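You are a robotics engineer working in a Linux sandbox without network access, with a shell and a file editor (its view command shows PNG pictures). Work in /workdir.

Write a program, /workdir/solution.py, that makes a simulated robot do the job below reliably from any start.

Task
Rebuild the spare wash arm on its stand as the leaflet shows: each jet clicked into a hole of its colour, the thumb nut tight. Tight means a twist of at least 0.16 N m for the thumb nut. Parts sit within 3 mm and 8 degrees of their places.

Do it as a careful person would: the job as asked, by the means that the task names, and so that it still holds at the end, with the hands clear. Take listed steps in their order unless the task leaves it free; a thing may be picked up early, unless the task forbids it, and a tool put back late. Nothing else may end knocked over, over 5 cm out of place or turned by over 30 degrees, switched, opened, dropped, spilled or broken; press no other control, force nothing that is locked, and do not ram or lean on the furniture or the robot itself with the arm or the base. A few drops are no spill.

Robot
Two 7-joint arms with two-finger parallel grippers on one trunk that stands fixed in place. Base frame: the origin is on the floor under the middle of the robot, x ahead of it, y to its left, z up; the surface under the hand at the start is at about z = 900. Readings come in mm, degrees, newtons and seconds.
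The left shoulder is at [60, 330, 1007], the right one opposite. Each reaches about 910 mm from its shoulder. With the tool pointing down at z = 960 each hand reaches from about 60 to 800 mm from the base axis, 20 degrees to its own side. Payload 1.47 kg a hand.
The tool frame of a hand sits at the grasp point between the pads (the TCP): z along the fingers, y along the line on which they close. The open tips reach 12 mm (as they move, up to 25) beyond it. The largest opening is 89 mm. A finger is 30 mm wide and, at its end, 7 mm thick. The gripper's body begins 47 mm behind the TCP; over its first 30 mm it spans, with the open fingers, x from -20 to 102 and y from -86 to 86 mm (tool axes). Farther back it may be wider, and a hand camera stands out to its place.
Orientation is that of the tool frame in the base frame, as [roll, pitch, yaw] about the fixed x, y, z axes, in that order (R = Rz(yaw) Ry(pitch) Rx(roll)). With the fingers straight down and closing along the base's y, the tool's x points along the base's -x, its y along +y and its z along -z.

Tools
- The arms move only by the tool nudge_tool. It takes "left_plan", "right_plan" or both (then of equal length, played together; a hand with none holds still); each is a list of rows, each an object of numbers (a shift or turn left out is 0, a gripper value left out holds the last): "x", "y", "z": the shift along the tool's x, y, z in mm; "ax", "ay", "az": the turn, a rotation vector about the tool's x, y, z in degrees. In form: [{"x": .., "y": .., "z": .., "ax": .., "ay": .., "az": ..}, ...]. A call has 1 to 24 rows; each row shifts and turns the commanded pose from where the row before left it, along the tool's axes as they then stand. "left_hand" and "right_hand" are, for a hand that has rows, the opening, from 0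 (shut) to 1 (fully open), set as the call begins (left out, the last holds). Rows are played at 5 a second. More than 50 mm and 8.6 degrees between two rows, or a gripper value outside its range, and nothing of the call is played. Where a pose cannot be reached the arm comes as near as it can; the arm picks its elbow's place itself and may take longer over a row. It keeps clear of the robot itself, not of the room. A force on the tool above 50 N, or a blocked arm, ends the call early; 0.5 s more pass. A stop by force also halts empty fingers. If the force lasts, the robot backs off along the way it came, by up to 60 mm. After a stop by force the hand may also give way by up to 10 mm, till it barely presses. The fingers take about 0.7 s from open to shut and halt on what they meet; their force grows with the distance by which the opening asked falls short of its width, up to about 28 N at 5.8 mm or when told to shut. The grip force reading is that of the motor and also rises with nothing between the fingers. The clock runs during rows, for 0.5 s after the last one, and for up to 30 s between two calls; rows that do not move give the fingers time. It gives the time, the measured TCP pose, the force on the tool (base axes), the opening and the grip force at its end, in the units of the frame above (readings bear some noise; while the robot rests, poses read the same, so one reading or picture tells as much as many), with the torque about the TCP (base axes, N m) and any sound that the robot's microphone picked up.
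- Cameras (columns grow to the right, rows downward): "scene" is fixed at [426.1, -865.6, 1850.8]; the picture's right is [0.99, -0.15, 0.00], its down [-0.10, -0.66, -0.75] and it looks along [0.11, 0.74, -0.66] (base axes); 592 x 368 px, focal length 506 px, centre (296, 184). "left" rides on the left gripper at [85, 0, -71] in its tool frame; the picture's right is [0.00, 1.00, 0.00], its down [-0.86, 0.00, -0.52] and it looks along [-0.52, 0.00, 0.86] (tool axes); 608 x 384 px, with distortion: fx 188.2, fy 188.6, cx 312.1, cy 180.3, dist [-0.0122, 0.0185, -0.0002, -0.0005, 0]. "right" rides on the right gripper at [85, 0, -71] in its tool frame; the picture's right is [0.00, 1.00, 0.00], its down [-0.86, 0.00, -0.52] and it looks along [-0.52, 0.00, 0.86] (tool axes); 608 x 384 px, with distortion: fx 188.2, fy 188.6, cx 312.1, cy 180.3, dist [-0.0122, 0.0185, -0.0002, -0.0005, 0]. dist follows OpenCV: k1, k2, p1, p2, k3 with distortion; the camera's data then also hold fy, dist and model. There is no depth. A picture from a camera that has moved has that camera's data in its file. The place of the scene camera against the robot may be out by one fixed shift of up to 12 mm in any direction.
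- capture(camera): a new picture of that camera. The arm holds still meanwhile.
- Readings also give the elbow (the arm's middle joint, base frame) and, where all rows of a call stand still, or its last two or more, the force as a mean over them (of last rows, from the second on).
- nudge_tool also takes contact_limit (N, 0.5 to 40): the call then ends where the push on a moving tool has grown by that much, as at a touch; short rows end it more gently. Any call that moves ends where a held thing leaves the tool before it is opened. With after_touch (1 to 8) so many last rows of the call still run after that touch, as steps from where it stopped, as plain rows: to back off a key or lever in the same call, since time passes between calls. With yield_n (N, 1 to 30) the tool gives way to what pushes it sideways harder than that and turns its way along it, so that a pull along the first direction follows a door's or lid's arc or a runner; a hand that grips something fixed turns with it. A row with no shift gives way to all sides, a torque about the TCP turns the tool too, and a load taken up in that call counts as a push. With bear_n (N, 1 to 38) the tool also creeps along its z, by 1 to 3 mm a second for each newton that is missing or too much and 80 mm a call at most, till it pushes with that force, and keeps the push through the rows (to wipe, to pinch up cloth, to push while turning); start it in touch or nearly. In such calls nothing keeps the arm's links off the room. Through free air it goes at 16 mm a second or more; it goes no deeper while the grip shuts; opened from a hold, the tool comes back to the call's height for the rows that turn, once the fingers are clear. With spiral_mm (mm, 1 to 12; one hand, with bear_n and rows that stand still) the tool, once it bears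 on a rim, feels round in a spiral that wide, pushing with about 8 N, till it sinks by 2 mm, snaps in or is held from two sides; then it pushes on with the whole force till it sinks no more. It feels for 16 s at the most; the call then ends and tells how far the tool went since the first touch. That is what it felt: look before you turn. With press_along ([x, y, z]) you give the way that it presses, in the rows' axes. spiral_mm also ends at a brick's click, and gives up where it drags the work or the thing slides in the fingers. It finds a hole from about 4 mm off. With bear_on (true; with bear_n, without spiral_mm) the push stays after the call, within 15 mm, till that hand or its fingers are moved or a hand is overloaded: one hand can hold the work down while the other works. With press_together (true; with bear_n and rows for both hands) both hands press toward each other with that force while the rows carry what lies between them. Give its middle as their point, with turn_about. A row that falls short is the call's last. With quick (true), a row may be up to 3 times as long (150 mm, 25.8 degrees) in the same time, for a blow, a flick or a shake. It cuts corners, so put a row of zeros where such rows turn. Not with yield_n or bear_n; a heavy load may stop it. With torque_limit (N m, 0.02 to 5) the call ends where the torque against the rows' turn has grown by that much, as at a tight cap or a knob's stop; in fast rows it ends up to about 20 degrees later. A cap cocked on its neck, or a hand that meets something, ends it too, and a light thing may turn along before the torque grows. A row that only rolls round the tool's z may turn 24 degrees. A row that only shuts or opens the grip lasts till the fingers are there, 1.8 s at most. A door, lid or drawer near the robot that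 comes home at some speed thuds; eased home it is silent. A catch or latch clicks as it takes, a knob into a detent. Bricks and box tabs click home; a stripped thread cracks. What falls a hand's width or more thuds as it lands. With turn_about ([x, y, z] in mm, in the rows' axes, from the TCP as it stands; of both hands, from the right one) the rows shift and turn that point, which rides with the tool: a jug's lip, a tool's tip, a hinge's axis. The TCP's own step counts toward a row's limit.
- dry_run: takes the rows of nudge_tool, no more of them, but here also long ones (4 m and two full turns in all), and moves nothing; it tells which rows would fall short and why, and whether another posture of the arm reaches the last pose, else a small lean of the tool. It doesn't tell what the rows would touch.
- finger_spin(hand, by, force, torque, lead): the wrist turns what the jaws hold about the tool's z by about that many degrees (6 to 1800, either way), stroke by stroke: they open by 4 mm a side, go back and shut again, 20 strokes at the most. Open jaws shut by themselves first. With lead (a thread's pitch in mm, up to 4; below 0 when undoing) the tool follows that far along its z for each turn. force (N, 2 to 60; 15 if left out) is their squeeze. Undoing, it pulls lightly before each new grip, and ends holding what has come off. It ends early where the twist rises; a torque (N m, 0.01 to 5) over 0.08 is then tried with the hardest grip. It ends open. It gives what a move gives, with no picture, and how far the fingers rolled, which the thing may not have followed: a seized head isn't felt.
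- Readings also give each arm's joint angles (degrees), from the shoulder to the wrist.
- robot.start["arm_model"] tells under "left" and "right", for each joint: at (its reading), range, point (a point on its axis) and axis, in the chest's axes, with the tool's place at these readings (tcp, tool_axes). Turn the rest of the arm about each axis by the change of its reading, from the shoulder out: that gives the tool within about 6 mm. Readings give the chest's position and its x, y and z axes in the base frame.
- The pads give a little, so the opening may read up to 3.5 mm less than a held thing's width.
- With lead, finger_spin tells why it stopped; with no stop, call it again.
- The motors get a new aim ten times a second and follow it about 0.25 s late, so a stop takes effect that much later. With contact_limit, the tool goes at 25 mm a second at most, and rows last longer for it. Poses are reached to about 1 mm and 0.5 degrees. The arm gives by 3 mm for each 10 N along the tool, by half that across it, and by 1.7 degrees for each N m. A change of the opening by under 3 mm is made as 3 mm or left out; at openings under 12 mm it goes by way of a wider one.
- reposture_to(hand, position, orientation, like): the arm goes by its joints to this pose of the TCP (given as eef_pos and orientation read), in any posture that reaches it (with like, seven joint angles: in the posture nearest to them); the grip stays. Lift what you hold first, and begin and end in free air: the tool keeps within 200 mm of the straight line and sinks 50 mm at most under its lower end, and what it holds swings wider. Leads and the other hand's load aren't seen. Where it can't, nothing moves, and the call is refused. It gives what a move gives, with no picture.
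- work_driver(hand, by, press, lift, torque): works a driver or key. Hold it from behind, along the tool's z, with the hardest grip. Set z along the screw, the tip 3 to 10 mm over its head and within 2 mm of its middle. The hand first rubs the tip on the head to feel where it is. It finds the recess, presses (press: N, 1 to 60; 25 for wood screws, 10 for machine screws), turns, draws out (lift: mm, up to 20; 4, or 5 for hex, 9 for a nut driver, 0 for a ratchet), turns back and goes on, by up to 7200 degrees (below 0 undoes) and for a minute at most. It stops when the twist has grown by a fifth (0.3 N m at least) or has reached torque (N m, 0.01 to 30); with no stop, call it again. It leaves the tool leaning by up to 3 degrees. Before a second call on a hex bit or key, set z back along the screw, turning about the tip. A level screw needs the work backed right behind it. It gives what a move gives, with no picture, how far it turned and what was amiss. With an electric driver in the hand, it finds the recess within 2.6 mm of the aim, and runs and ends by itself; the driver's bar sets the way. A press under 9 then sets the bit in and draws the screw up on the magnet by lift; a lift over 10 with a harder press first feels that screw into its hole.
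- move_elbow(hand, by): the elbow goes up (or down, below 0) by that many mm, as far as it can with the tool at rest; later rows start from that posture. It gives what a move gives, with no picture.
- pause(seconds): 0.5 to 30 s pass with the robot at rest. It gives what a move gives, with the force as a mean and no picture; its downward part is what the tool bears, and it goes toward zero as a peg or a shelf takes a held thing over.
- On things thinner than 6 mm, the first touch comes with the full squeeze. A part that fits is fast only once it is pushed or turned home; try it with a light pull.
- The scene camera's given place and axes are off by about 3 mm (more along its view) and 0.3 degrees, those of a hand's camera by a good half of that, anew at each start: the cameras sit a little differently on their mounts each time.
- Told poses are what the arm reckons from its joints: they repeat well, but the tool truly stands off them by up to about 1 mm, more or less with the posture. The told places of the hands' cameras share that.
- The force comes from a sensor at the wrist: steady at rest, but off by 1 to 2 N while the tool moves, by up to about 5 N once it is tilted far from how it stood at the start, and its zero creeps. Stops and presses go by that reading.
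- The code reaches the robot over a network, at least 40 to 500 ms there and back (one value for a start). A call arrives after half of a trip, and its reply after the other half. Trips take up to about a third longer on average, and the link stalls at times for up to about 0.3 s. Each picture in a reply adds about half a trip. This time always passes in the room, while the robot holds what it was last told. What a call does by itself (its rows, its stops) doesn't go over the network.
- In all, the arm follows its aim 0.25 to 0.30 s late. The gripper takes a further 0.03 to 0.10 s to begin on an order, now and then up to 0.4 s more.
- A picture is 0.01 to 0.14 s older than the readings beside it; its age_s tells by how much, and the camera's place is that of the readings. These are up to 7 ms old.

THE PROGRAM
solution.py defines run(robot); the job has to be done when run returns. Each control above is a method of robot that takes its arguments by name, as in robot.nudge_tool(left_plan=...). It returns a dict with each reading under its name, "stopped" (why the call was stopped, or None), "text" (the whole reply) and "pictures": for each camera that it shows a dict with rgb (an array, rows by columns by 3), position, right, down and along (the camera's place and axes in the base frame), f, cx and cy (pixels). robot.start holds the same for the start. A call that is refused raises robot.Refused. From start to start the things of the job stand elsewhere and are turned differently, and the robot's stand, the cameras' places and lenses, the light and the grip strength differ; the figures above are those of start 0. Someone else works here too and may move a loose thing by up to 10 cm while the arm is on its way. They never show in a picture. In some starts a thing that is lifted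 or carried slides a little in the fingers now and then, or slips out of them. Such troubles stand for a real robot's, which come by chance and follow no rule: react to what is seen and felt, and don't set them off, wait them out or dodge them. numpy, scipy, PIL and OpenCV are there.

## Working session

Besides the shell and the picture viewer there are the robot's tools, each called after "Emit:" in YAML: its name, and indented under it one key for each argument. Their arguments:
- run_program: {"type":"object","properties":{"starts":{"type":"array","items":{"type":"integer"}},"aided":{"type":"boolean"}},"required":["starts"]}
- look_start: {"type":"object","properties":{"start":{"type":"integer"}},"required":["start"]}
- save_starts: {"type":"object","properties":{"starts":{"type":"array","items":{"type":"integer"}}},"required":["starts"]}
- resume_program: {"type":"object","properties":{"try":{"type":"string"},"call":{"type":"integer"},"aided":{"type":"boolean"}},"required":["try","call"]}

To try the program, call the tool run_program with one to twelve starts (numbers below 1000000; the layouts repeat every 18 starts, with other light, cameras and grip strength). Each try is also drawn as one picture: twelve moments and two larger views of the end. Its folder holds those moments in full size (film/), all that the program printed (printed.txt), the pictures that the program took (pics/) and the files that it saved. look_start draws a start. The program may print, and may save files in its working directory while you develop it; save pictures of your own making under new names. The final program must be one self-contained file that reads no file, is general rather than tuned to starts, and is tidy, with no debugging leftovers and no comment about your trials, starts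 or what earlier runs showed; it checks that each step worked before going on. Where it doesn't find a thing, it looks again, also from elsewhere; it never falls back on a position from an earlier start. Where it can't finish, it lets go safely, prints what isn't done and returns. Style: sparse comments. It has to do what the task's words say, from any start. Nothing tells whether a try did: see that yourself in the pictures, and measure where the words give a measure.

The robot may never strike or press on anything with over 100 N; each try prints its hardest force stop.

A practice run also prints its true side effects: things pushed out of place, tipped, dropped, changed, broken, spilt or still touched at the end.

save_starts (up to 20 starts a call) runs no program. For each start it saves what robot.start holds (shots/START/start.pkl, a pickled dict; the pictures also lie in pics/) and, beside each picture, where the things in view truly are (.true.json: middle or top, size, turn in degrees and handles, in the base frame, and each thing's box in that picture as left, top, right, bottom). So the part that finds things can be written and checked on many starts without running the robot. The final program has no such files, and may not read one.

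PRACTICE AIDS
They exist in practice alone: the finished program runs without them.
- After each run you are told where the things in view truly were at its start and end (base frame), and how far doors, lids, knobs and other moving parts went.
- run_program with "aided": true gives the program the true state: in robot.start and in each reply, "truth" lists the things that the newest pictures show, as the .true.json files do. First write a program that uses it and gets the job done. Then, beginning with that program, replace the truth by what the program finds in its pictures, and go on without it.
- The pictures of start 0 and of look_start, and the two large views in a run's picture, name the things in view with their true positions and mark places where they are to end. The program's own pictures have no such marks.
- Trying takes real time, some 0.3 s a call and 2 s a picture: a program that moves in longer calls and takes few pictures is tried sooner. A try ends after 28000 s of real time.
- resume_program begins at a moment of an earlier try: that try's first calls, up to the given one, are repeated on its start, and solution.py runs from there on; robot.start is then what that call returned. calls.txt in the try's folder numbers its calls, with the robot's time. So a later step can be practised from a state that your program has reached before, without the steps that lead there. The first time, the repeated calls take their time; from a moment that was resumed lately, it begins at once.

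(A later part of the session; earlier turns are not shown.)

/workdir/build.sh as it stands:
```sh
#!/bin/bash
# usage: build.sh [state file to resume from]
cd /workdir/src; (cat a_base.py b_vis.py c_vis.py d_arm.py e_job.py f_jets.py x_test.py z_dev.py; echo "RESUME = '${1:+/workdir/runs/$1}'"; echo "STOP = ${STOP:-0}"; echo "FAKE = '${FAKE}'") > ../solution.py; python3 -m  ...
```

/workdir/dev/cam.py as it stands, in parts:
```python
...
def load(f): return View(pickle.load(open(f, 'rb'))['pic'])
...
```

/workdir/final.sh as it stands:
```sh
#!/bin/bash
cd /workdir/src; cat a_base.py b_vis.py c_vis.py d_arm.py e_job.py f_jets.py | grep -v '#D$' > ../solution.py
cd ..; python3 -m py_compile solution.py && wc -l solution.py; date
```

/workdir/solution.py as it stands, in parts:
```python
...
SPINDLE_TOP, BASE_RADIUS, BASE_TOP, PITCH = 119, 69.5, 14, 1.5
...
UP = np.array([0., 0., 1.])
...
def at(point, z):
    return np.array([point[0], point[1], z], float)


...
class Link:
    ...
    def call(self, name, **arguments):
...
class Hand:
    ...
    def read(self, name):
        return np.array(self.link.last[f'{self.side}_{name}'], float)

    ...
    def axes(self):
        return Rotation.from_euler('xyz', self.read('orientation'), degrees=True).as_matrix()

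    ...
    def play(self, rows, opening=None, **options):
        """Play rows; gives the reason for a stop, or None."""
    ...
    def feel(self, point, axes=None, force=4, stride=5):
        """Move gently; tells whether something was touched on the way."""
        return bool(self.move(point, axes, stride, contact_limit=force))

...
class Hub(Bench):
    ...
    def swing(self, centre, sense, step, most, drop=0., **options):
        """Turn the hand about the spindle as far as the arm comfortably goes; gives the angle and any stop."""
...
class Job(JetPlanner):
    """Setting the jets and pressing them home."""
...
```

```bash
cd /workdir && ./build.sh && cat >> solution.py <<'E'

def run(robot):
    robot.start.update(_pk.load(open('/workdir/runs/046_start263/'+[f for f in __import__('os').listdir('/workdir/runs/046_start263') if f.endswith('.pk')][0],'rb'))['start'])
    job=Job(robot); h=job.left
    def show(tag):
        t=[t for t in job.link.call('capture',camera='left')['truth'] if 'nut' in t['name'] or 'stand' in t['name']]
        print(tag,h.point,h.read('contact_force'),[(x['centre'],x['tilt']) for x in t])
    def pull(tag):
        p=h.point; r=h.feel(p+4*UP,force=2.5,stride=.8); print(tag,'PULL',r,h.point-p); show(' after pull'); h.feel(p-2*UP,force=3,stride=1); show(' back')
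    pull('chamfer')
    h.play([{}] * 3, bear_n=10, spiral_mm=4, press_along=(-h.axes[2]).tolist()); print(job.link.last['stopped']); show('spiral')
    h.feel(h.point-4*UP); show('feel')
    pull('0deg')
    c=at(h.point,1014)
    for a in (24,32,48):
        print(job.swing(c,-1,8,a,PITCH,torque_limit=.12)); show('turned'); pull('+%d'%a)
E
```

```text
2304 ../solution.py
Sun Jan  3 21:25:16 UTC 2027
```

Emit:
resume_program:
  try: "055_start281"
  call: 233
  aided: true

```text
start 281: the program ran to its end; ended at 396 s after 30 calls; force stops 0; side effects: wa nut is still touched; picture: runs/059_start281/film.png
truly, at the start (base frame, mm): spindle stand middle [569.0, 2.0, 959.0], turned -176.0 degrees; bearing ring middle [541.0, 186.0, 906.0], turned 47.0 degrees; spare wash arm middle [433.0, 150.0, 913.0], turned -93.0 degrees; hub bush middle [648.0, 316.0, 920.0], turned -79.0 degrees; rinse rose middle [633.0, 392.0, 911.0], turned -79.0 degrees; thumb nut middle [545.0, 377.0, 913.0], turned -79.0 degrees; spray jet middle [555.0, -298.0, 920.0], turned -92.0 degrees; spray jet middle [602.0, -244.0, 920.0], turned -92.0 degrees; spray jet middle [467.0, -247.0, 914.0], turned 173.0 degrees; spray jet middle [600.0, -300.0, 920.0], turned -92.0 degrees; spray jet middle [647.0, -245.0, 920.0], turned -92.0 degrees; spray jet middle [510.0, -296.0, 920.0], turned -92.0 degrees; spray jet middle [645.0, -301.0, 920.0], turned -92.0 degrees; spray jet middle [492.0, -127.0, 909.0], turned -163.0 degrees; jet tray middle [579.0, -271.0, 910.0], turned -92.0 degrees
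truly, at the end (base frame, mm): spindle stand middle [569.0, 2.0, 959.0], turned -176.0 degrees; bearing ring middle [570.0, 2.0, 946.0], turned 33.0 degrees; spare wash arm middle [570.0, 3.0, 965.0], turned -78.0 degrees; rinse rose middle [569.0, 2.0, 997.0], turned -75.0 degrees; thumb nut middle [569.0, 2.0, 1023.0], turned 140.0 degrees; spray jet middle [555.0, -298.0, 920.0], turned -92.0 degrees; spray jet middle [602.0, -244.0, 920.0], turned -92.0 degrees; spray jet middle [467.0, -247.0, 914.0], turned 173.0 degrees; spray jet middle [600.0, -300.0, 920.0], turned -92.0 degrees; spray jet middle [647.0, -245.0, 920.0], turned -92.0 degrees; spray jet middle [510.0, -296.0, 920.0], turned -92.0 degrees; spray jet middle [645.0, -301.0, 920.0], turned -92.0 degrees; spray jet middle [492.0, -127.0, 909.0], turned -163.0 degrees; jet tray middle [579.0, -271.0, 910.0], turned -92.0 degrees; wash arm leaflet middle [872.0, 165.0, 1033.0], turned -85.0 degrees; hub parts tray middle [596.0, 346.0, 911.0], turned -79.0 degrees
chamfer PULL False [-0.2  0.9  5.7]
 after pull [ 570.1    3.1 1050.2] [ 0.4 -0.1 -0.3] [([569.0, 2.0, 959.0], 0), ([569.0, 4.0, 1031.0], 0)]
 back [ 570.3    2.2 1042.7] [ 0.4 -0.6  0. ] [([569.0, 2.0, 959.0], 0), ([569.0, 2.0, 1023.0], 0)]
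stopped in row 3 (left hand): it sank and bears again, or is held from two sides; the commanded pose is now the measured one
spiral [ 570.2    2.2 1042.6] [-0.3 -0.1  0.4] [([569.0, 2.0, 959.0], 0), ([569.0, 2.0, 1023.0], 0)]
feel [ 570.2    2.2 1042.6] [ 0.4 -0.4  0.2] [([569.0, 2.0, 959.0], 0), ([569.0, 2.0, 1023.0], 0)]
0deg PULL True [0. 0. 0.]
 after pull [ 570.2    2.2 1042.6] [-0.2  0.  -0.6] [([569.0, 2.0, 959.0], 0), ([569.0, 2.0, 1023.0], 0)]
 back [ 570.2    2.2 1042.6] [ 0.1 -0.1  0.3] [([569.0, 2.0, 959.0], 0), ([569.0, 2.0, 1023.0], 0)]
(24, None)
turned [ 569.8    2.  1042.5] [-0.1 -0.5  0.2] [([569.0, 2.0, 959.0], 0), ([569.0, 2.0, 1023.0], 0)]
+24 PULL True [0. 0. 0.]
 after pull [ 569.8    2.  1042.5] [ 0.2 -0.2 -0.6] [([569.0, 2.0, 959.0], 0), ([569.0, 2.0, 1023.0], 0)]
 back [ 569.8    2.  1042.5] [ 0.8 -0.1  0.1] [([569.0, 2.0, 959.0], 0), ([569.0, 2.0, 1023.0], 0)]
(32, None)
turned [ 569.4    1.5 1042.2] [-1.9 -1.9  0.2] [([569.0, 2.0, 959.0], 0), ([569.0, 2.0, 1023.0], 0)]
+32 PULL True [0.1 0.  0. ]
 after pull [ 569.5    1.5 1042.2] [ 0.  -1.8  0.3] [([569.0, 2.0, 959.0], 0), ([569.0, 2.0, 1023.0], 0)]
 back [ 569.5    1.4 1042.2] [-0.8 -2.4  0.5] [([569.0, 2.0, 959.0], 0), ([569.0, 2.0, 1023.0], 0)]
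(48, None)
turned [ 568.7    2.  1042. ] [-4.2 -1.   0.9] [([569.0, 2.0, 959.0], 0), ([569.0, 2.0, 1023.0], 0)]
+48 PULL True [-0.1 -0.2  0. ]
 after pull [ 568.6    1.8 1042. ] [-1.6 -2.2 -0.2] [([569.0, 2.0, 959.0], 0), ([569.0, 2.0, 1023.0], 0)]
 back [ 568.6    1.8 1042. ] [-1.4 -2.5  0. ] [([569.0, 2.0, 959.0], 0), ([569.0, 2.0, 1023.0], 0)]
```

```bash
cd /workdir && ./final.sh; cat runs/059_start281/printed.txt
```

```text
2123 solution.py
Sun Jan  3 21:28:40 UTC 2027
chamfer PULL False [-0.2  0.9  5.7]
 after pull [ 570.1    3.1 1050.2] [ 0.4 -0.1 -0.3] [([569.0, 2.0, 959.0], 0), ([569.0, 4.0, 1031.0], 0)]
 back [ 570.3    2.2 1042.7] [ 0.4 -0.6  0. ] [([569.0, 2.0, 959.0], 0), ([569.0, 2.0, 1023.0], 0)]
stopped in row 3 (left hand): it sank and bears again, or is held from two sides; the commanded pose is now the measured one
spiral [ 570.2    2.2 1042.6] [-0.3 -0.1  0.4] [([569.0, 2.0, 959.0], 0), ([569.0, 2.0, 1023.0], 0)]
feel [ 570.2    2.2 1042.6] [ 0.4 -0.4  0.2] [([569.0, 2.0, 959.0], 0), ([569.0, 2.0, 1023.0], 0)]
0deg PULL True [0. 0. 0.]
 after pull [ 570.2    2.2 1042.6] [-0.2  0.  -0.6] [([569.0, 2.0, 959.0], 0), ([569.0, 2.0, 1023.0], 0)]
 back [ 570.2    2.2 1042.6] [ 0.1 -0.1  0.3] [([569.0, 2.0, 959.0], 0), ([569.0, 2.0, 1023.0], 0)]
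(24, None)
turned [ 569.8    2.  1042.5] [-0.1 -0.5  0.2] [([569.0, 2.0, 959.0], 0), ([569.0, 2.0, 1023.0], 0)]
+24 PULL True [0. 0. 0.]
 after pull [ 569.8    2.  1042.5] [ 0.2 -0.2 -0.6] [([569.0, 2.0, 959.0], 0), ([569.0, 2.0, 1023.0], 0)]
 back [ 569.8    2.  1042.5] [ 0.8 -0.1  0.1] [([569.0, 2.0, 959.0], 0), ([569.0, 2.0, 1023.0], 0)]
(32, None)
turned [ 569.4    1.5 1042.2] [-1.9 -1.9  0.2] [([569.0, 2.0, 959.0], 0), ([569.0, 2.0, 1023.0], 0)]
+32 PULL True [0.1 0.  0. ]
 after pull [ 569.5    1.5 1042.2] [ 0.  -1.8  0.3] [([569.0, 2.0, 959.0], 0), ([569.0, 2.0, 1023.0], 0)]
 back [ 569.5    1.4 1042.2] [-0.8 -2.4  0.5] [([569.0, 2.0, 959.0], 0), ([569.0, 2.0, 1023.0], 0)]
(48, None)
turned [ 568.7    2.  1042. ] [-4.2 -1.   0.9] [([569.0, 2.0, 959.0], 0), ([569.0, 2.0, 1023.0], 0)]
+48 PULL True [-0.1 -0.2  0. ]
 after pull [ 568.6    1.8 1042. ] [-1.6 -2.2 -0.2] [([569.0, 2.0, 959.0], 0), ([569.0, 2.0, 1023.0], 0)]
 back [ 568.6    1.8 1042. ] [-1.4 -2.5  0. ] [([569.0, 2.0, 959.0], 0), ([569.0, 2.0, 1023.0], 0)]
```

```bash
cd /workdir; ls; ls src dev; cat final.sh build.sh; wc -l src/*
```

```text
__pycache__
build.sh
dev
final.sh
final_v1.py
final_v2.py
final_v3.py
final_v4.py
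final_v5.py
mont.py
pics
pm.py
pr.sh
runs
shots
solution.py
src
src_bak_018
src_bak_v4
start0
tr.py
v
dev:
b_hold.py
b_hold2.py
b_part.py
base.py
cam.py
chk.py
e1.py
e10.py
e2.py
e3.py
e4.py
e5.py
e6.py
e7.py
e8.py
e9.py
ed1.py
gm.py
h138.py
hv.py
inh.py
ins.py
kin.py
layouts.pk
lib.py
lint.py
m_hub.py
m_hub2.py
m_ins.py
m_jet.py
m_kn.py
m_reach.py
mock.py
mont.py
mot.py
n261.py
nut1.py
nutc.py
peek.py
probe.py
pv.py
rock.py
s200.py
s201.py
six.py
t1.py
t_bar.py
t_stand.py
t_stay.py
tilt.py
tv.py
wide.py

src:
a_base.py
b_vis.py
c_vis.py
d_arm.py
e_job.py
f_jets.py
x_test.py
z_dev.py
#!/bin/bash
cd /workdir/src; cat a_base.py b_vis.py c_vis.py d_arm.py e_job.py f_jets.py | grep -v '#D$' > ../solution.py
cd ..; python3 -m py_compile solution.py && wc -l solution.py; date
#!/bin/bash
# usage: build.sh [state file to resume from]
cd /workdir/src; (cat a_base.py b_vis.py c_vis.py d_arm.py e_job.py f_jets.py x_test.py z_dev.py; echo "RESUME = '${1:+/workdir/runs/$1}'"; echo "STOP = ${STOP:-0}"; echo "FAKE = '${FAKE}'") > ../solution.py; python3 -m py_compile ../solution.py && wc -l ../solution.py; date
    87 src/a_base.py
   265 src/b_vis.py
   271 src/c_vis.py
   313 src/d_arm.py
   688 src/e_job.py
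   547 src/f_jets.py
    83 src/x_test.py
    47 src/z_dev.py
  2301 total
```

```bash
cd /workdir; cat src/e_job.py
```

```text
class Slipped(Trouble):
    """The held thing has left the fingers."""


class NoWay(Trouble):
    """A pose cannot be reached by any clear path."""


class Askew(Trouble):
    """The held part does not sit square in the fingers."""


CAMERA, CAMERA_EDGE, CAMERA_LEAN = np.array([85., 0., -71.]), np.array([102., 0., -62.]), 31
SURVEY = {'left': ((520, 380), (520, 170)), 'right': ((520, -30), (530, -240))}
WIDER_SURVEY = {'left': ((640, 400), (640, 200), (420, 330), (420, 90), (560, -20)),
                'right': ((640, -110), (640, -330), (420, -330), (400, -90), (470, 110), (500, 300))}


class Bench:
    """Moving about and looking."""

    def __init__(self, robot):
        self.link = Link(robot)
        self.left, self.right = Hand(self.link, 'left'), Hand(self.link, 'right')
        self.scene = Scene(TABLE)

    def state(self, hand):
        return hand.pose, hand.read('joint angles')

    def try_travel(self, hand, point, axes, opening=None, but=None):
        for _ in range(3):
            balls = np.r_[gripper_balls(hand.opening), hand.load]
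            if opening is not None and abs(opening - hand.opening) > 3:
                balls = np.r_[balls, gripper_balls(opening)]
            found = self.scene.route(hand, self.state(hand), (point, axes), balls, but)
            if not found:
                return False
            for stop, long_way in found[0]:
                halted = hand.move(*stop, long_way=long_way, opening=opening)
                self.check_hold(hand)
                if halted or norm(hand.point - stop[0]) > 10:
                    note('travel fell short', stop[0], hand.point, hand.read('joint angles'))  #D
                    break
            else:
                return True
        return False

    def travel(self, hand, point, axes, opening=None, but=None):
        if not self.try_travel(hand, point, axes, opening, but):
            self.unwind(hand)
            if not self.try_travel(hand, point, axes, opening, but):
                raise NoWay(f'the {hand.side} hand finds no clear way')

    def travel_to_any(self, hand, poses, opening):
        """Go to the first of these poses that has a clear way; gives that pose, or None."""
        poses = [pose for pose in poses if hand.chain.in_reach(*pose)]
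        for again in (False, True):
            if again and poses:
                self.unwind(hand)
            for pose in poses:
                if self.try_travel(hand, *pose, opening):
                    return pose

    def unwind(self, hand):
        """Back to the ready pose with the elbow up."""
        note('unwind', hand.side, hand.point, hand.read('joint angles'))  #D
        point, axes = hand.ready
        if not self.try_travel(hand, point, axes):
            hand.rise(self.scene.table + 190)
            hand.move(point, stride=30)
        orientation = Rotation.from_matrix(axes).as_euler('xyz', degrees=True).tolist()
        for _ in range(2):
            try:
                self.link.call('reposture_to', hand=hand.side, position=point.tolist(), orientation=orientation,
                               like=[16, -30, 0, 124, 0, 70, 0])
                break
            except self.link.robot.Refused:
                note('REFUSED')  #D
                hand.move(point, axes)
                self.link.call('move_elbow', hand=hand.side, by=200)
        note('unwound', hand.read('joint angles'))  #D
        self.check_hold(hand)

    def check_hold(self, hand):
        if len(hand.load) and hand.opening < 5:
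            hand.load = hand.load[:0]
            raise Slipped('a part slipped out of the fingers')

    def put_back(self, hand):
        """Set the held thing down where it was taken."""
        point, axes = hand.origin
        self.travel(hand, point + 40 * UP, axes)
        hand.settle(point + 36 * UP, axes, contact_limit=4)
        hand.feel(at(point, self.scene.table + 10), axes)
        hand.grip(hand.opening + 14)
        hand.rise(point[2] + 40)

    def park(self, hand):
        if norm(hand.point - hand.rest[0]) > 20:
            self.travel(hand, *hand.rest)

    def use(self, hand):
        """Clear the bench for this hand and reckon heights its way."""
        self.park(self.right if hand is self.left else self.left)
        self.scene.table = hand.table
        return hand

    def overlook(self, hand, eye):
        """A picture straight down from that place, or None where the hand cannot go."""
        balls = np.r_[gripper_balls(hand.opening if len(hand.load) else 89), hand.load]
        options = product((0, 25, 50), [tool(swing * hand.bearing(eye), CAMERA_LEAN) for swing in (0, .5, 1)])
        poses = [(eye + extra * UP - axes @ CAMERA, axes) for extra, axes in options]
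        poses = [pose for pose in poses if self.scene.clearance([pose], balls)[0] > 10]
        if self.travel_to_any(hand, poses, None if len(hand.load) else 89):
            return hand.look()

    def survey(self, hand, places):
        self.use(hand)
        views = [self.overlook(hand, at(place, self.scene.table + 300)) for place in places[hand.side]]
        return [view for view in views if view]

    def free_spots(self, hand, xs, ys):
        """Places on the bare table with their distance to the nearest thing."""
        spots = np.array([(x, y, self.scene.table) for x in xs for y in ys], float)
        room = self.scene.room(spots)
        worth = np.minimum(room, 110) - .15 * abs(np.linalg.norm(spots - hand.chain.shoulder, axis=1) - 450)
        return [spots[i] for i in np.argsort(-worth) if room[i] > 45]

    def find_stand(self, hand, views):
        """Rather near its last place, and not on the jet tray, whose sides pass for its rim."""
        scene, sheet, odds = self.scene, workspace(1.5), 1
        if scene.block is not None:
            odds = np.where(sheet.distance(scene.stand) < 115, 1, .5) * (scene.block.outside(sheet.points(0)) > 40)
        rough = find_stand(views, scene.table, sheet, odds)
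        if rough is None:
            rough = find_stand(views + self.survey(hand, WIDER_SURVEY), scene.table, sheet, odds)
        if rough is None:
            raise Trouble('the stand is not found')
        scene.stand = rough

    def stand_stays(self, view):
        """Whether the picture shows the stand where it was."""
        scene, sheet = self.scene, Sheet(self.scene.stand, BASE_RADIUS + 15, 1.5)
        score = sheet.rim(view, scene.table + BASE_TOP, BASE_RADIUS)[sheet.distance(scene.stand) < 6].max()
        if ARM in scene.mounted:
            score += .04 * fit_mounted_bar(view, scene.hole(0), scene.bar.angle, scene.filled)[0]
        note('stays', score)  #D
        return score > .3

    def centre_stand(self, hand):
        """Measure the stand from straight above; search for it where it is not seen."""
        scene = self.scene
        for height in (255, 290, 255, 290):
            view = self.overlook(hand, scene.stand + height * UP)
            exact = view and centre_stand(view, scene.stand)
            seen = view and self.stand_stays(view)
            if exact is not None:
                scene.stand = exact
                truth('stand', scene.stand)  #D
                return
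            if not seen and ARM in scene.mounted:
                self.find_bar_again(hand)
            elif not seen:
                self.find_stand(hand, [*filter(None, [view]), *self.survey(hand, SURVEY)])
        if not seen:
            raise Trouble('the stand is not found')

    def find_arm(self, views):
        scene = self.scene
        found = find_bar(views, scene.bar_top, scene.filled)
        if found and ARM in scene.mounted:
            scene.stand = at(found[0], scene.table)
        elif found:
            found = refine_bar(views, *found, 12)
        if found:
            scene.bar = Box(*found, BAR_HALF)
        return bool(found)

    def see_bar(self, view, hidden=None):
        """Centre and direction of the mounted arm in this picture, or None."""
        scene = self.scene
        match, centre, direction = fit_mounted_bar(view, scene.hole(0), scene.bar.angle, scene.filled, hidden)
        note('bar', match, centre - scene.hole(0), azimuth(direction), np.degrees(direction[2]))  #D
        if match < .9:
            return None
        scene.stand, scene.bar = at(centre, scene.table), Box(centre, azimuth(direction) % 180, BAR_HALF)
        return centre, direction

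    def find_bar_again(self, hand):
        """Find the mounted arm from above, wherever it now stands; gives that picture."""
        for places in (SURVEY, WIDER_SURVEY, SURVEY):
            view = self.overlook(hand, self.scene.stand + [-60, 0, 290])
            if view and self.find_arm([view]) and self.see_bar(view):
                return view
            self.find_arm(self.survey(hand, places))
        raise Trouble('the mounted arm is not found')

    def touch_table(self, hand):
        for spot in self.free_spots(hand, (350, 380), range(0, 400 * hand.out, 40 * hand.out))[:3]:
            axes = tool(hand.bearing(spot))
            self.travel(hand, spot + 55 * UP, axes, 0)
            touched = hand.feel(spot + 5 * UP, force=3)
            height = hand.point[2] - reach(0)
            hand.rise(spot[2] + 60)
            if touched:
                return height
        raise Trouble('the table top is not found')

    def calibrate(self, hand, views):
        """Correct the camera's mount from pictures of the wash arm taken with the wrist turned."""
        scene = self.scene
        hand.table = scene.table = self.touch_table(self.use(hand))
        for height in (150, 190, 150):
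            spot = min((scene.hole(-95), scene.hole(95)), key=lambda p: apart(p, hand.chain.shoulder))
            spot = spot - max(0, apart(spot, hand.chain.shoulder) - 580) * heading(hand.bearing(spot))
            close = []
            for roll in (120, 0, -120):
                if self.try_travel(hand, at(spot, scene.table + height), tool(hand.bearing(spot) + roll), 89):
                    close.append(hand.look())
            fix = calibrate(close + views, scene.hole(0), scene.bar.angle) if len(close) > 1 else None
            note('fix', hand.side, hand.table, fix)  #D
            if fix is not None:
                hand.fix[:] = fix
                return
            views = self.survey(hand, SURVEY)
            self.find_arm(views + close)
        raise Trouble(f'the {hand.side} camera cannot be calibrated')

    def get_bearings(self):
        for hand in (self.right, self.left):
            self.travel(hand, *hand.rest)
        views = {hand: self.survey(hand, SURVEY) for hand in (self.left, self.right)}
        every = views[self.left] + views[self.right]
        if not self.find_arm(every) and not self.find_arm(every + self.survey(self.left, WIDER_SURVEY)):
            raise Trouble('the wash arm is not found')
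        self.find_stand(self.left, every)
        self.scene.first_stand = self.scene.stand
        for hand in (self.right, self.left):
            self.calibrate(hand, views[hand])
        self.find_arm(every)
        self.list_jets(views[self.right])
        self.find_stand(self.left, every)
        self.list_parts(every[:3])
        self.centre_stand(self.left)

    def list_parts(self, views):
        scene, sheet = self.scene, workspace(1.5)
        scene.parts_tray = find_parts_tray(views, scene.table) or scene.parts_tray
        allowed = sheet.distance(scene.stand) > 30
        if ARM not in scene.mounted:
            allowed &= scene.bar.outside(sheet.points(0)) > 12
        scene.parts = {}
        for part in (BUSH, NUT, ROSE, RING):
            centre = None if part in scene.mounted else find_part(views, part, scene.table, sheet, allowed)
            if centre is not None:
                scene.parts[part] = at(centre, scene.floor(centre) + part.height)
                allowed &= sheet.distance(centre) > 25
                truth(part.name, centre)  #D

    def jet_blobs(self, views, colour, point):
        """The pixels round a jet, without those where something may hide it."""
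        scene, blobs = self.scene, []
        for view in views:
            if view.sees(point, 8) > .9 and apart(view.eye, point) < 1.1 * (view.eye[2] - point[2]):
                blob = Blob(view, colour, point)
                hidden = view.free[blob.where] < 1
                if scene.block is not None and scene.block.outside(point) > 0:
                    hidden |= scene.block.outside(blob.level(scene.table + BLOCK_TOP)) < 0
                blob.ignore(hidden & (blob.cover < .5))
                blob.ignore(scene.bar.outside(blob.level(scene.bar_top)) < (6 if ARM in scene.mounted else 0))
                if blob.weight.mean() > .4:
                    blobs.append(blob)
        return blobs

    def measure_jet(self, views, colour, spot):
        scene = self.scene
        if scene.block is not None and scene.block.outside(spot) < -6:
            head = at(spot, scene.table + BLOCK_TOP + HEAD)
            blobs = self.jet_blobs(views, colour, head)
            score, head, axis = upright_jet(blobs, head) if blobs else (0, head, -UP)
            if score > .72:
                return Jet(colour, head, axis, racked=True)
        blobs = self.jet_blobs(views, colour, at(spot, scene.table + 13))
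        if blobs:
            score, head, axis = loose_jet(blobs, at(spot, scene.table + 13), scene.table)
            if score > .6 and 2 < head[2] - scene.table < 40:
                return Jet(colour, head, axis)

    def list_jets(self, views):
        scene = self.scene
        scene.block = find_jet_tray(views, scene.table) or scene.block
        scene.jets = []
        for colour in COLOURS:
            for spot in jet_spots(views, colour, scene.table + 18):
                jet = self.measure_jet(views, colour, spot)
                if jet and all(norm(jet.head - other.head) > 12 for other in scene.jets):
                    scene.jets.append(jet)
        note('jets', [jet.colour[0] + 'LR'[jet.racked] for jet in scene.jets])  #D

    def bear(self, hands, limit, enough):
        """Push straight down, hands level, until enough() or the force limit; then ease off."""
        rest = np.array([hand.force()[2] for hand in hands])
        start = np.array([hand.point[2] for hand in hands])
        depths, sunk, pushes = np.zeros((3, len(hands)))

        def shift(heights, rows, still):
            return self.link.call('nudge_tool', **{
                f'{hand.side}_plan': [dict(zip('xyz', map(float, hand.axes[2] * dz / rows)))] * rows + [{}] * still
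                for hand, dz in zip(hands, heights)})['stopped']

        while depths.max() < 75 and pushes.max() < limit and not enough():
            steps = np.clip((limit + 2 - pushes.max()) / 3.5, 1.2, 5) + np.clip(sunk.mean() - sunk, -3, 3)
            depths += steps
            if shift(-steps, 2, 2):
                break
            pushes = np.array([hand.read('mean force')[2] for hand in hands]) - rest
            sunk = start - [hand.point[2] for hand in hands]
< truncated lines 319-391 >
...part(self, part, foot):
        """A grasp, and the tool's axes with which that grasp puts the part on the spindle."""
        hand, scene = self.left, self.scene
        balls = gripper_balls(2 * part.radius + 16)
        over, seat = scene.stand + (SPINDLE_TOP + 12) * UP, scene.stand + (part.seat + 10) * UP
        swings = sorted(range(-120, 121, 15), key=abs)
        if part is ARM:
            yaws = [scene.bar.angle + flip + skew for flip in (0, 180) for skew in (0, -15, 15)]
            spin = self.roomy_angle([jet for jet in scene.jets if not jet.racked]) - scene.bar.angle
            if 'cover' in FAKE: spin = 94 - scene.bar.angle  #D
        else:
            yaws = [hand.bearing(foot) + swing for swing in swings]

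        def cost(option):
            lean, yaw = option
            skew = abs(wrap(yaw - scene.bar.angle, 180)) if part is ARM else 0
            return (lean / 8 + abs(wrap(yaw - hand.bearing(foot))) / 40 + skew / 5
                    + scene.overreach(holding_pose(part, foot, yaw, lean)) / 25)

        options = sorted(product((0, 10, 20, 30, 40), yaws), key=cost)
        demands = (4, 0, 56), (1, 0, 56), (1, 0, 24), (1, 6, 24)
        for (slack, higher, sweep), (lean, yaw) in product(demands, options):
            if 'lift' in FAKE and part is ARM and not higher: continue  #D
            grasp = holding_pose(part, foot + higher * UP, yaw, lean)
            above = grasp[0] + (part.thick + 22) * UP, grasp[1]
            if scene.clearance(between(above, grasp, 12), balls, part, slack).min() < .5:
                continue
            ends = [yaw + spin, yaw + spin + 180] if part is ARM else [hand.bearing(over) + s for s in swings[:5]]
            ends = [end for end in ends if hand.chain.in_reach(*holding_pose(part, over + 12 * UP, end, lean))]
            there = ends and scene.route(hand, self.state(hand), above, balls)
            if not there or not hand.chain.in_reach(*grasp):
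                continue
            for end in ends:
                top, bottom = holding_pose(part, over, end, lean), holding_pose(part, seat, end, lean)
                carried = scene.route(hand, there[1], top, balls, part)
                rest = between(top, bottom)
                if part is NUT:
                    rest += [turned(bottom, seat, a) for a in [*range(0, sweep, 8), *range(sweep, -sweep - 1, -8)]]
                if carried and hand.chain.follow(carried[1][1], rest, scene.table) is not None:
                    return grasp, tool(end, lean)

    def see_part(self, part):
        """The part's foot in a new picture, if it is still about where it was."""
        scene, view = self.scene, self.left.look()
        if part is ARM:
            found = refine_bar([view], scene.hole(0), scene.bar.angle)
            if found and abs(found[1] - scene.bar.angle) < 4:
                scene.bar = Box(*found, BAR_HALF)
                return at(found[0], scene.table)
            return None
        top = centre_part(view, part, scene.parts[part], 30)
        if top is not None:
            scene.parts[part] = top
            return top - part.height * UP

    def search_part(self, part, thorough):
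        views = self.survey(self.left, WIDER_SURVEY) if thorough else []
        for places in (SURVEY, WIDER_SURVEY):
            views += self.survey(self.left, places)
            found = ARM in self.scene.mounted or self.find_arm(views)
            self.list_parts(views)
            if found if part is ARM else part in self.scene.parts:
                return
        raise Trouble(f'the {part.name} is not found')

    def pick_part(self, part, replan=True):
        """Lift the part; gives the tool's axes for the spindle and its foot in the tool frame, or None."""
        hand, scene = self.left, self.scene
        if part is not ARM and part not in scene.parts:
            return None
        if ARM in scene.mounted and not self.uncover(part):
            return None
        foot = at(scene.bar.centre, scene.table) if part is ARM else scene.parts[part] - part.height * UP
        plan = self.plan_part(part, foot)
        if not plan:
            self.unwind(hand)
            plan = self.plan_part(part, foot)
        if not plan:
            self.centre_stand(hand)
            return None
        (point, axes), end = plan
        note('plan', part.name, azimuth(axes[:, 0]), np.degrees(np.arcsin(axes[2, 0])), azimuth(end[:, 0]))  #D
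        self.travel(hand, point + (part.thick + 22) * UP, axes, 2 * part.radius + 16)
        planned, foot = foot, self.see_part(part)
        if foot is None:
            return None
        if apart(foot, planned) > 8:
            note('REPLAN', part.name, foot - planned)  #D
            return self.pick_part(part, False) if replan else None
        truth(part.name, foot)  #D
        point = point + foot - planned
        hand.settle(point + (part.thick + 4) * UP, axes, .7, contact_limit=5)
        blocked = hand.feel(point, axes) and hand.point[2] > point[2] + 3
        if not blocked:
            hand.settle(point, axes, .6, contact_limit=5)
            hand.grip(0)
        if blocked or abs(hand.opening + 1.5 - 2 * part.radius) > 4.5:
            note('missed', blocked, hand.opening)  #D
            hand.grip(2 * part.radius + 16)
            hand.rise(point[2] + part.thick + 25)
            return None
        held = (foot - hand.point) @ hand.axes * [1, 0, 1]
        if part is ARM:
            hand.carry([scene.bar.point((s, 0), scene.table + 16) for s in range(-180, 181, 15)], 18)
            self.arm_in_hand = heading(scene.bar.angle) @ hand.axes
            scene.bar = Box((-999, 0), 0, BAR_HALF)
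        else:
            hand.carry([foot + part.height / 2 * UP, *(foot + 6 * UP + (part.radius - 6) * circle(6))],
                       max(7, part.height / 2))
            del scene.parts[part]
        hand.rise(point[2] + part.thick + 24)
        self.check_hold(hand)
        return end, held

    def check_in_hand(self, view, part, held):
        """Where the part's foot now is in the tool frame."""
        foot = view.tcp + view.axes @ held
        seen = held_part(view, part, foot + part.height * UP)
        seen = None if seen is None else seen - part.height * UP
        note('in hand', part.name, None if seen is None else seen - foot)  #D
        if 'askew' in FAKE and part is not self.false_alarm: seen = None  #D
        if seen is None and part not in (ARM, self.false_alarm):
            raise Askew(f'the {part.name} has tipped in the fingers')
        return held if seen is None else (seen - view.tcp) @ view.axes

    def put_on(self, part, axes, held, sure):
        """Lower the held part over the spindle; tells whether it went down. Unless sure, the stand has to show."""
        hand, scene = self.left, self.scene

        def place(height):
            return scene.stand + height * UP - axes @ held

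        def height():
            return (hand.point + hand.axes @ held)[2] - scene.table

        # The held wash arm would hide the stand from straight above.
        self.travel(hand, place(SPINDLE_TOP + 25) - [135, 0, 0] if part is ARM else place(SPINDLE_TOP + 12), axes)
        view = hand.look()
        if not self.stand_stays(view) and not sure:
            return False
        held = self.check_in_hand(view, part, held)
        truth(part.name, view.tcp + view.axes @ held, foot=True)  #D
        goal, enough = {RING: (50, 56), ARM: (42, 75), BUSH: (56, 92), ROSE: (85, 95), NUT: (108, 117)}[part]
        self.travel(hand, place(SPINDLE_TOP + 12), axes)
        hand.settle(place(SPINDLE_TOP + 3), axes, contact_limit=4)
        for attempt in range(4):
            landed = hand.feel(at(hand.point, place(goal)[2]), axes)
            note('lowered', part.name, landed, height(), hand.read('contact_force'))  #D
            self.check_hold(hand)
            if height() < enough:
                doubtful = not landed or (attempt > 0 and part is not NUT)
                if (part in (RING, ARM) or doubtful) and not self.feel_spindle():
                    break
                scene.stand = at(.4 * scene.stand + .6 * (hand.point + hand.axes @ held), scene.table)
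                return True
            caught_on_shoulder = attempt == 0 and height() < SPINDLE_TOP - 8
            if not (caught_on_shoulder and self.feel_spindle()):
                hand.play([{}] * 3, bear_n=10, spiral_mm=4, press_along=(-hand.axes[2]).tolist())
                note('spiral', height(), hand.point + hand.axes @ held - scene.stand)  #D
                hand.rise(place(goal)[2])
        hand.rise(place(SPINDLE_TOP + 15)[2])
        return False

    def feel_spindle(self):
        """Centre the held part by touch; tells whether the spindle is in its bore."""
        hand = self.left
        hand.move(hand.point + 2 * UP)
        for way in (np.cross(UP, hand.axes[:, 1]), hand.axes[:, 1]):
            start, ends = hand.point, []
            for side in (1, -1):
                if not hand.feel(start + 11 * side * way, force=2.5, stride=.8):
                    hand.move(start)
                    return False
                ends.append(hand.point)
                hand.move(start)
            note('spindle', ends[0] - start, ends[1] - start)  #D
            hand.settle(at(np.mean(ends, 0), start[2]), within=.6)
        hand.move(hand.point - 2 * UP)
        return True

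    def bring_part(self, part, axes, held):
        """Put the held part on the spindle, or else back; tells whether it is on."""
        hand, scene, known = self.left, self.scene, self.scene.stand
        with suppress(NoWay, Askew):
            for attempt in range(1 if part is ARM else 3):
                if attempt:
                    self.centre_stand(hand)
                if self.put_on(part, axes, held, attempt > 0 or part is self.false_alarm):
                    return True
        self.put_back(hand)
        self.centre_stand(hand)
        self.false_alarm = part if apart(scene.stand, known) < 4 else None
        return False

    def mount(self, part):
        for attempt in range(8):
            try:
                hold = self.pick_part(part)
                if hold and self.bring_part(part, *hold):
                    return self.finish_part(part, hold[1])
            except Slipped as slip:
                print(f'Fetching the {part.name} again, as {slip}.')
            note('AGAIN', part.name)  #D
            self.search_part(part, attempt > 0)
        raise Trouble(f'the {part.name} cannot be brought onto the spindle')

    def finish_part(self, part, held):
        hand, scene = self.left, self.scene
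        if part is NUT:
            self.screw_down(held)
        if part is ARM:
            angle = azimuth(hand.axes @ self.arm_in_hand) % 180
            scene.bar = Box(scene.stand, angle, BAR_HALF)
        hand.grip(2 * part.radius + 14)
        if part is BUSH:
            self.press_bush()
        scene.mounted.append(part)
        hand.rise(scene.table + SPINDLE_TOP + 42)

    def press_bush(self):
        """Press the flange home with a fingertip on each side of the spindle."""
        hand, scene = self.left, self.scene
        axes, seated = hand.axes, scene.table + BUSH.seat + BUSH.height
        corner = axes @ [-15 * min(1, abs(axes[2, 0]) / .1), 0, reach(20)]
        hand.rise(hand.point[2] + BUSH.thick + 4)
        hand.settle(at(scene.stand, hand.point[2]) - corner * [1, 1, 0], axes, 1, opening=20, contact_limit=4)
        hand.grip(20)
        for limit in (30, 42):
            hand.feel(at(hand.point, seated - corner[2] - 2))
            lowest = self.bear([hand], limit, lambda: False)[0][0]
            note('bush top', lowest[2] + corner[2] - seated)  #D
            if -4 < lowest[2] + corner[2] - seated < 1.8:
                return
        raise Trouble('the hub bush does not go home')

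    def twist(self, centre):
        """Torque that the nut takes, in N m."""
        hand = self.left
        return hand.read('ft_torque')[2] + np.cross(hand.point - centre, hand.read('contact_force'))[2] / 1000

    def swing(self, centre, sense, step, most, drop=0., **options):
        """Turn the hand about the spindle as far as the arm comfortably goes; gives the angle and any stop."""
        hand = self.left
        upright = hand.axes[2, 2] < -.997
        step = step if upright else min(step, 8)
        poses, joints = [hand.pose], hand.read('joint angles')
        for angle in np.arange(step, most + 1, step):
            pose = turned(hand.pose, centre, sense * angle, drop * angle / 360)
            joints = hand.chain.follow(joints, [pose], self.scene.table)
            if joints is None or hand.chain.margin(joints) < 12 and angle > 30:
                break
            poses.append(pose)
        rows = [{'az': float(-sense * step), 'z': drop * step / 360}] * (len(poses) - 1) if upright else rows_of(poses)
        stop = hand.play(rows, **options)
        planned = step * len(rows)
        short = sense * azimuth((poses[-1][1] @ hand.axes.T)[:, 0]) % 360
        return planned - (short if short <= planned + 5 and stop else 0), stop

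    def tighten(self, centre):
        """Twist slowly with a fresh grip; tells whether the nut is tight."""
        hand = self.left
        hand.grip(2 * NUT.radius + 10)
        self.swing(centre, 1, 8, 32)
        hand.play([{}] * 2)
        rest = self.twist(centre)
        hand.grip(0)
        for _ in range(14):
            hand.play(rows_of([hand.pose, turned(hand.pose, centre, -2.5)]) + [{}] * 2)
            note('twist', round(self.twist(centre) - rest, 3))  #D
            if self.twist(centre) - rest > .27:
                return True
        return False

    def screw_down(self, held):
        hand, scene = self.left, self.scene
        foot = hand.point + hand.axes @ held
        lean, start, done = np.degrees(np.arcsin(hand.axes[2, 0])), foot[2], 0
        seat = scene.table + NUT.seat
        while done < 10 * 360:
            far = start - PITCH * (done + 320) / 360 > seat + 1.5
            angle, stop = self.swing(foot, -1, 23 if far else 10, 322, PITCH, torque_limit=.12)
            done += max(angle, 20)
            note('stroke', angle, done, stop, hand.read('ft_torque'), hand.read('contact_force'))  #D
            if stop and self.tighten(foot):
                if done < 3 * 360:
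                    raise Trouble('the thumb nut binds before it is down')
                return
            hand.grip(2 * NUT.radius + 10)
            self.swing(foot, 1, 23, 322)
            foot[2] = max(start - PITCH * done / 360, seat)
            hand.settle(*holding_pose(NUT, foot, azimuth(hand.axes[:, 0]), round(lean / 10) * 10), .7)
            hand.grip(0)
            if abs(hand.opening + 1.5 - 2 * NUT.radius) > 4.5:
                hand.grip(50)
                hand.rise(scene.table + SPINDLE_TOP + 42)
                raise Slipped('the thumb nut has come off')
        raise Trouble('the thumb nut does not get tight')
```

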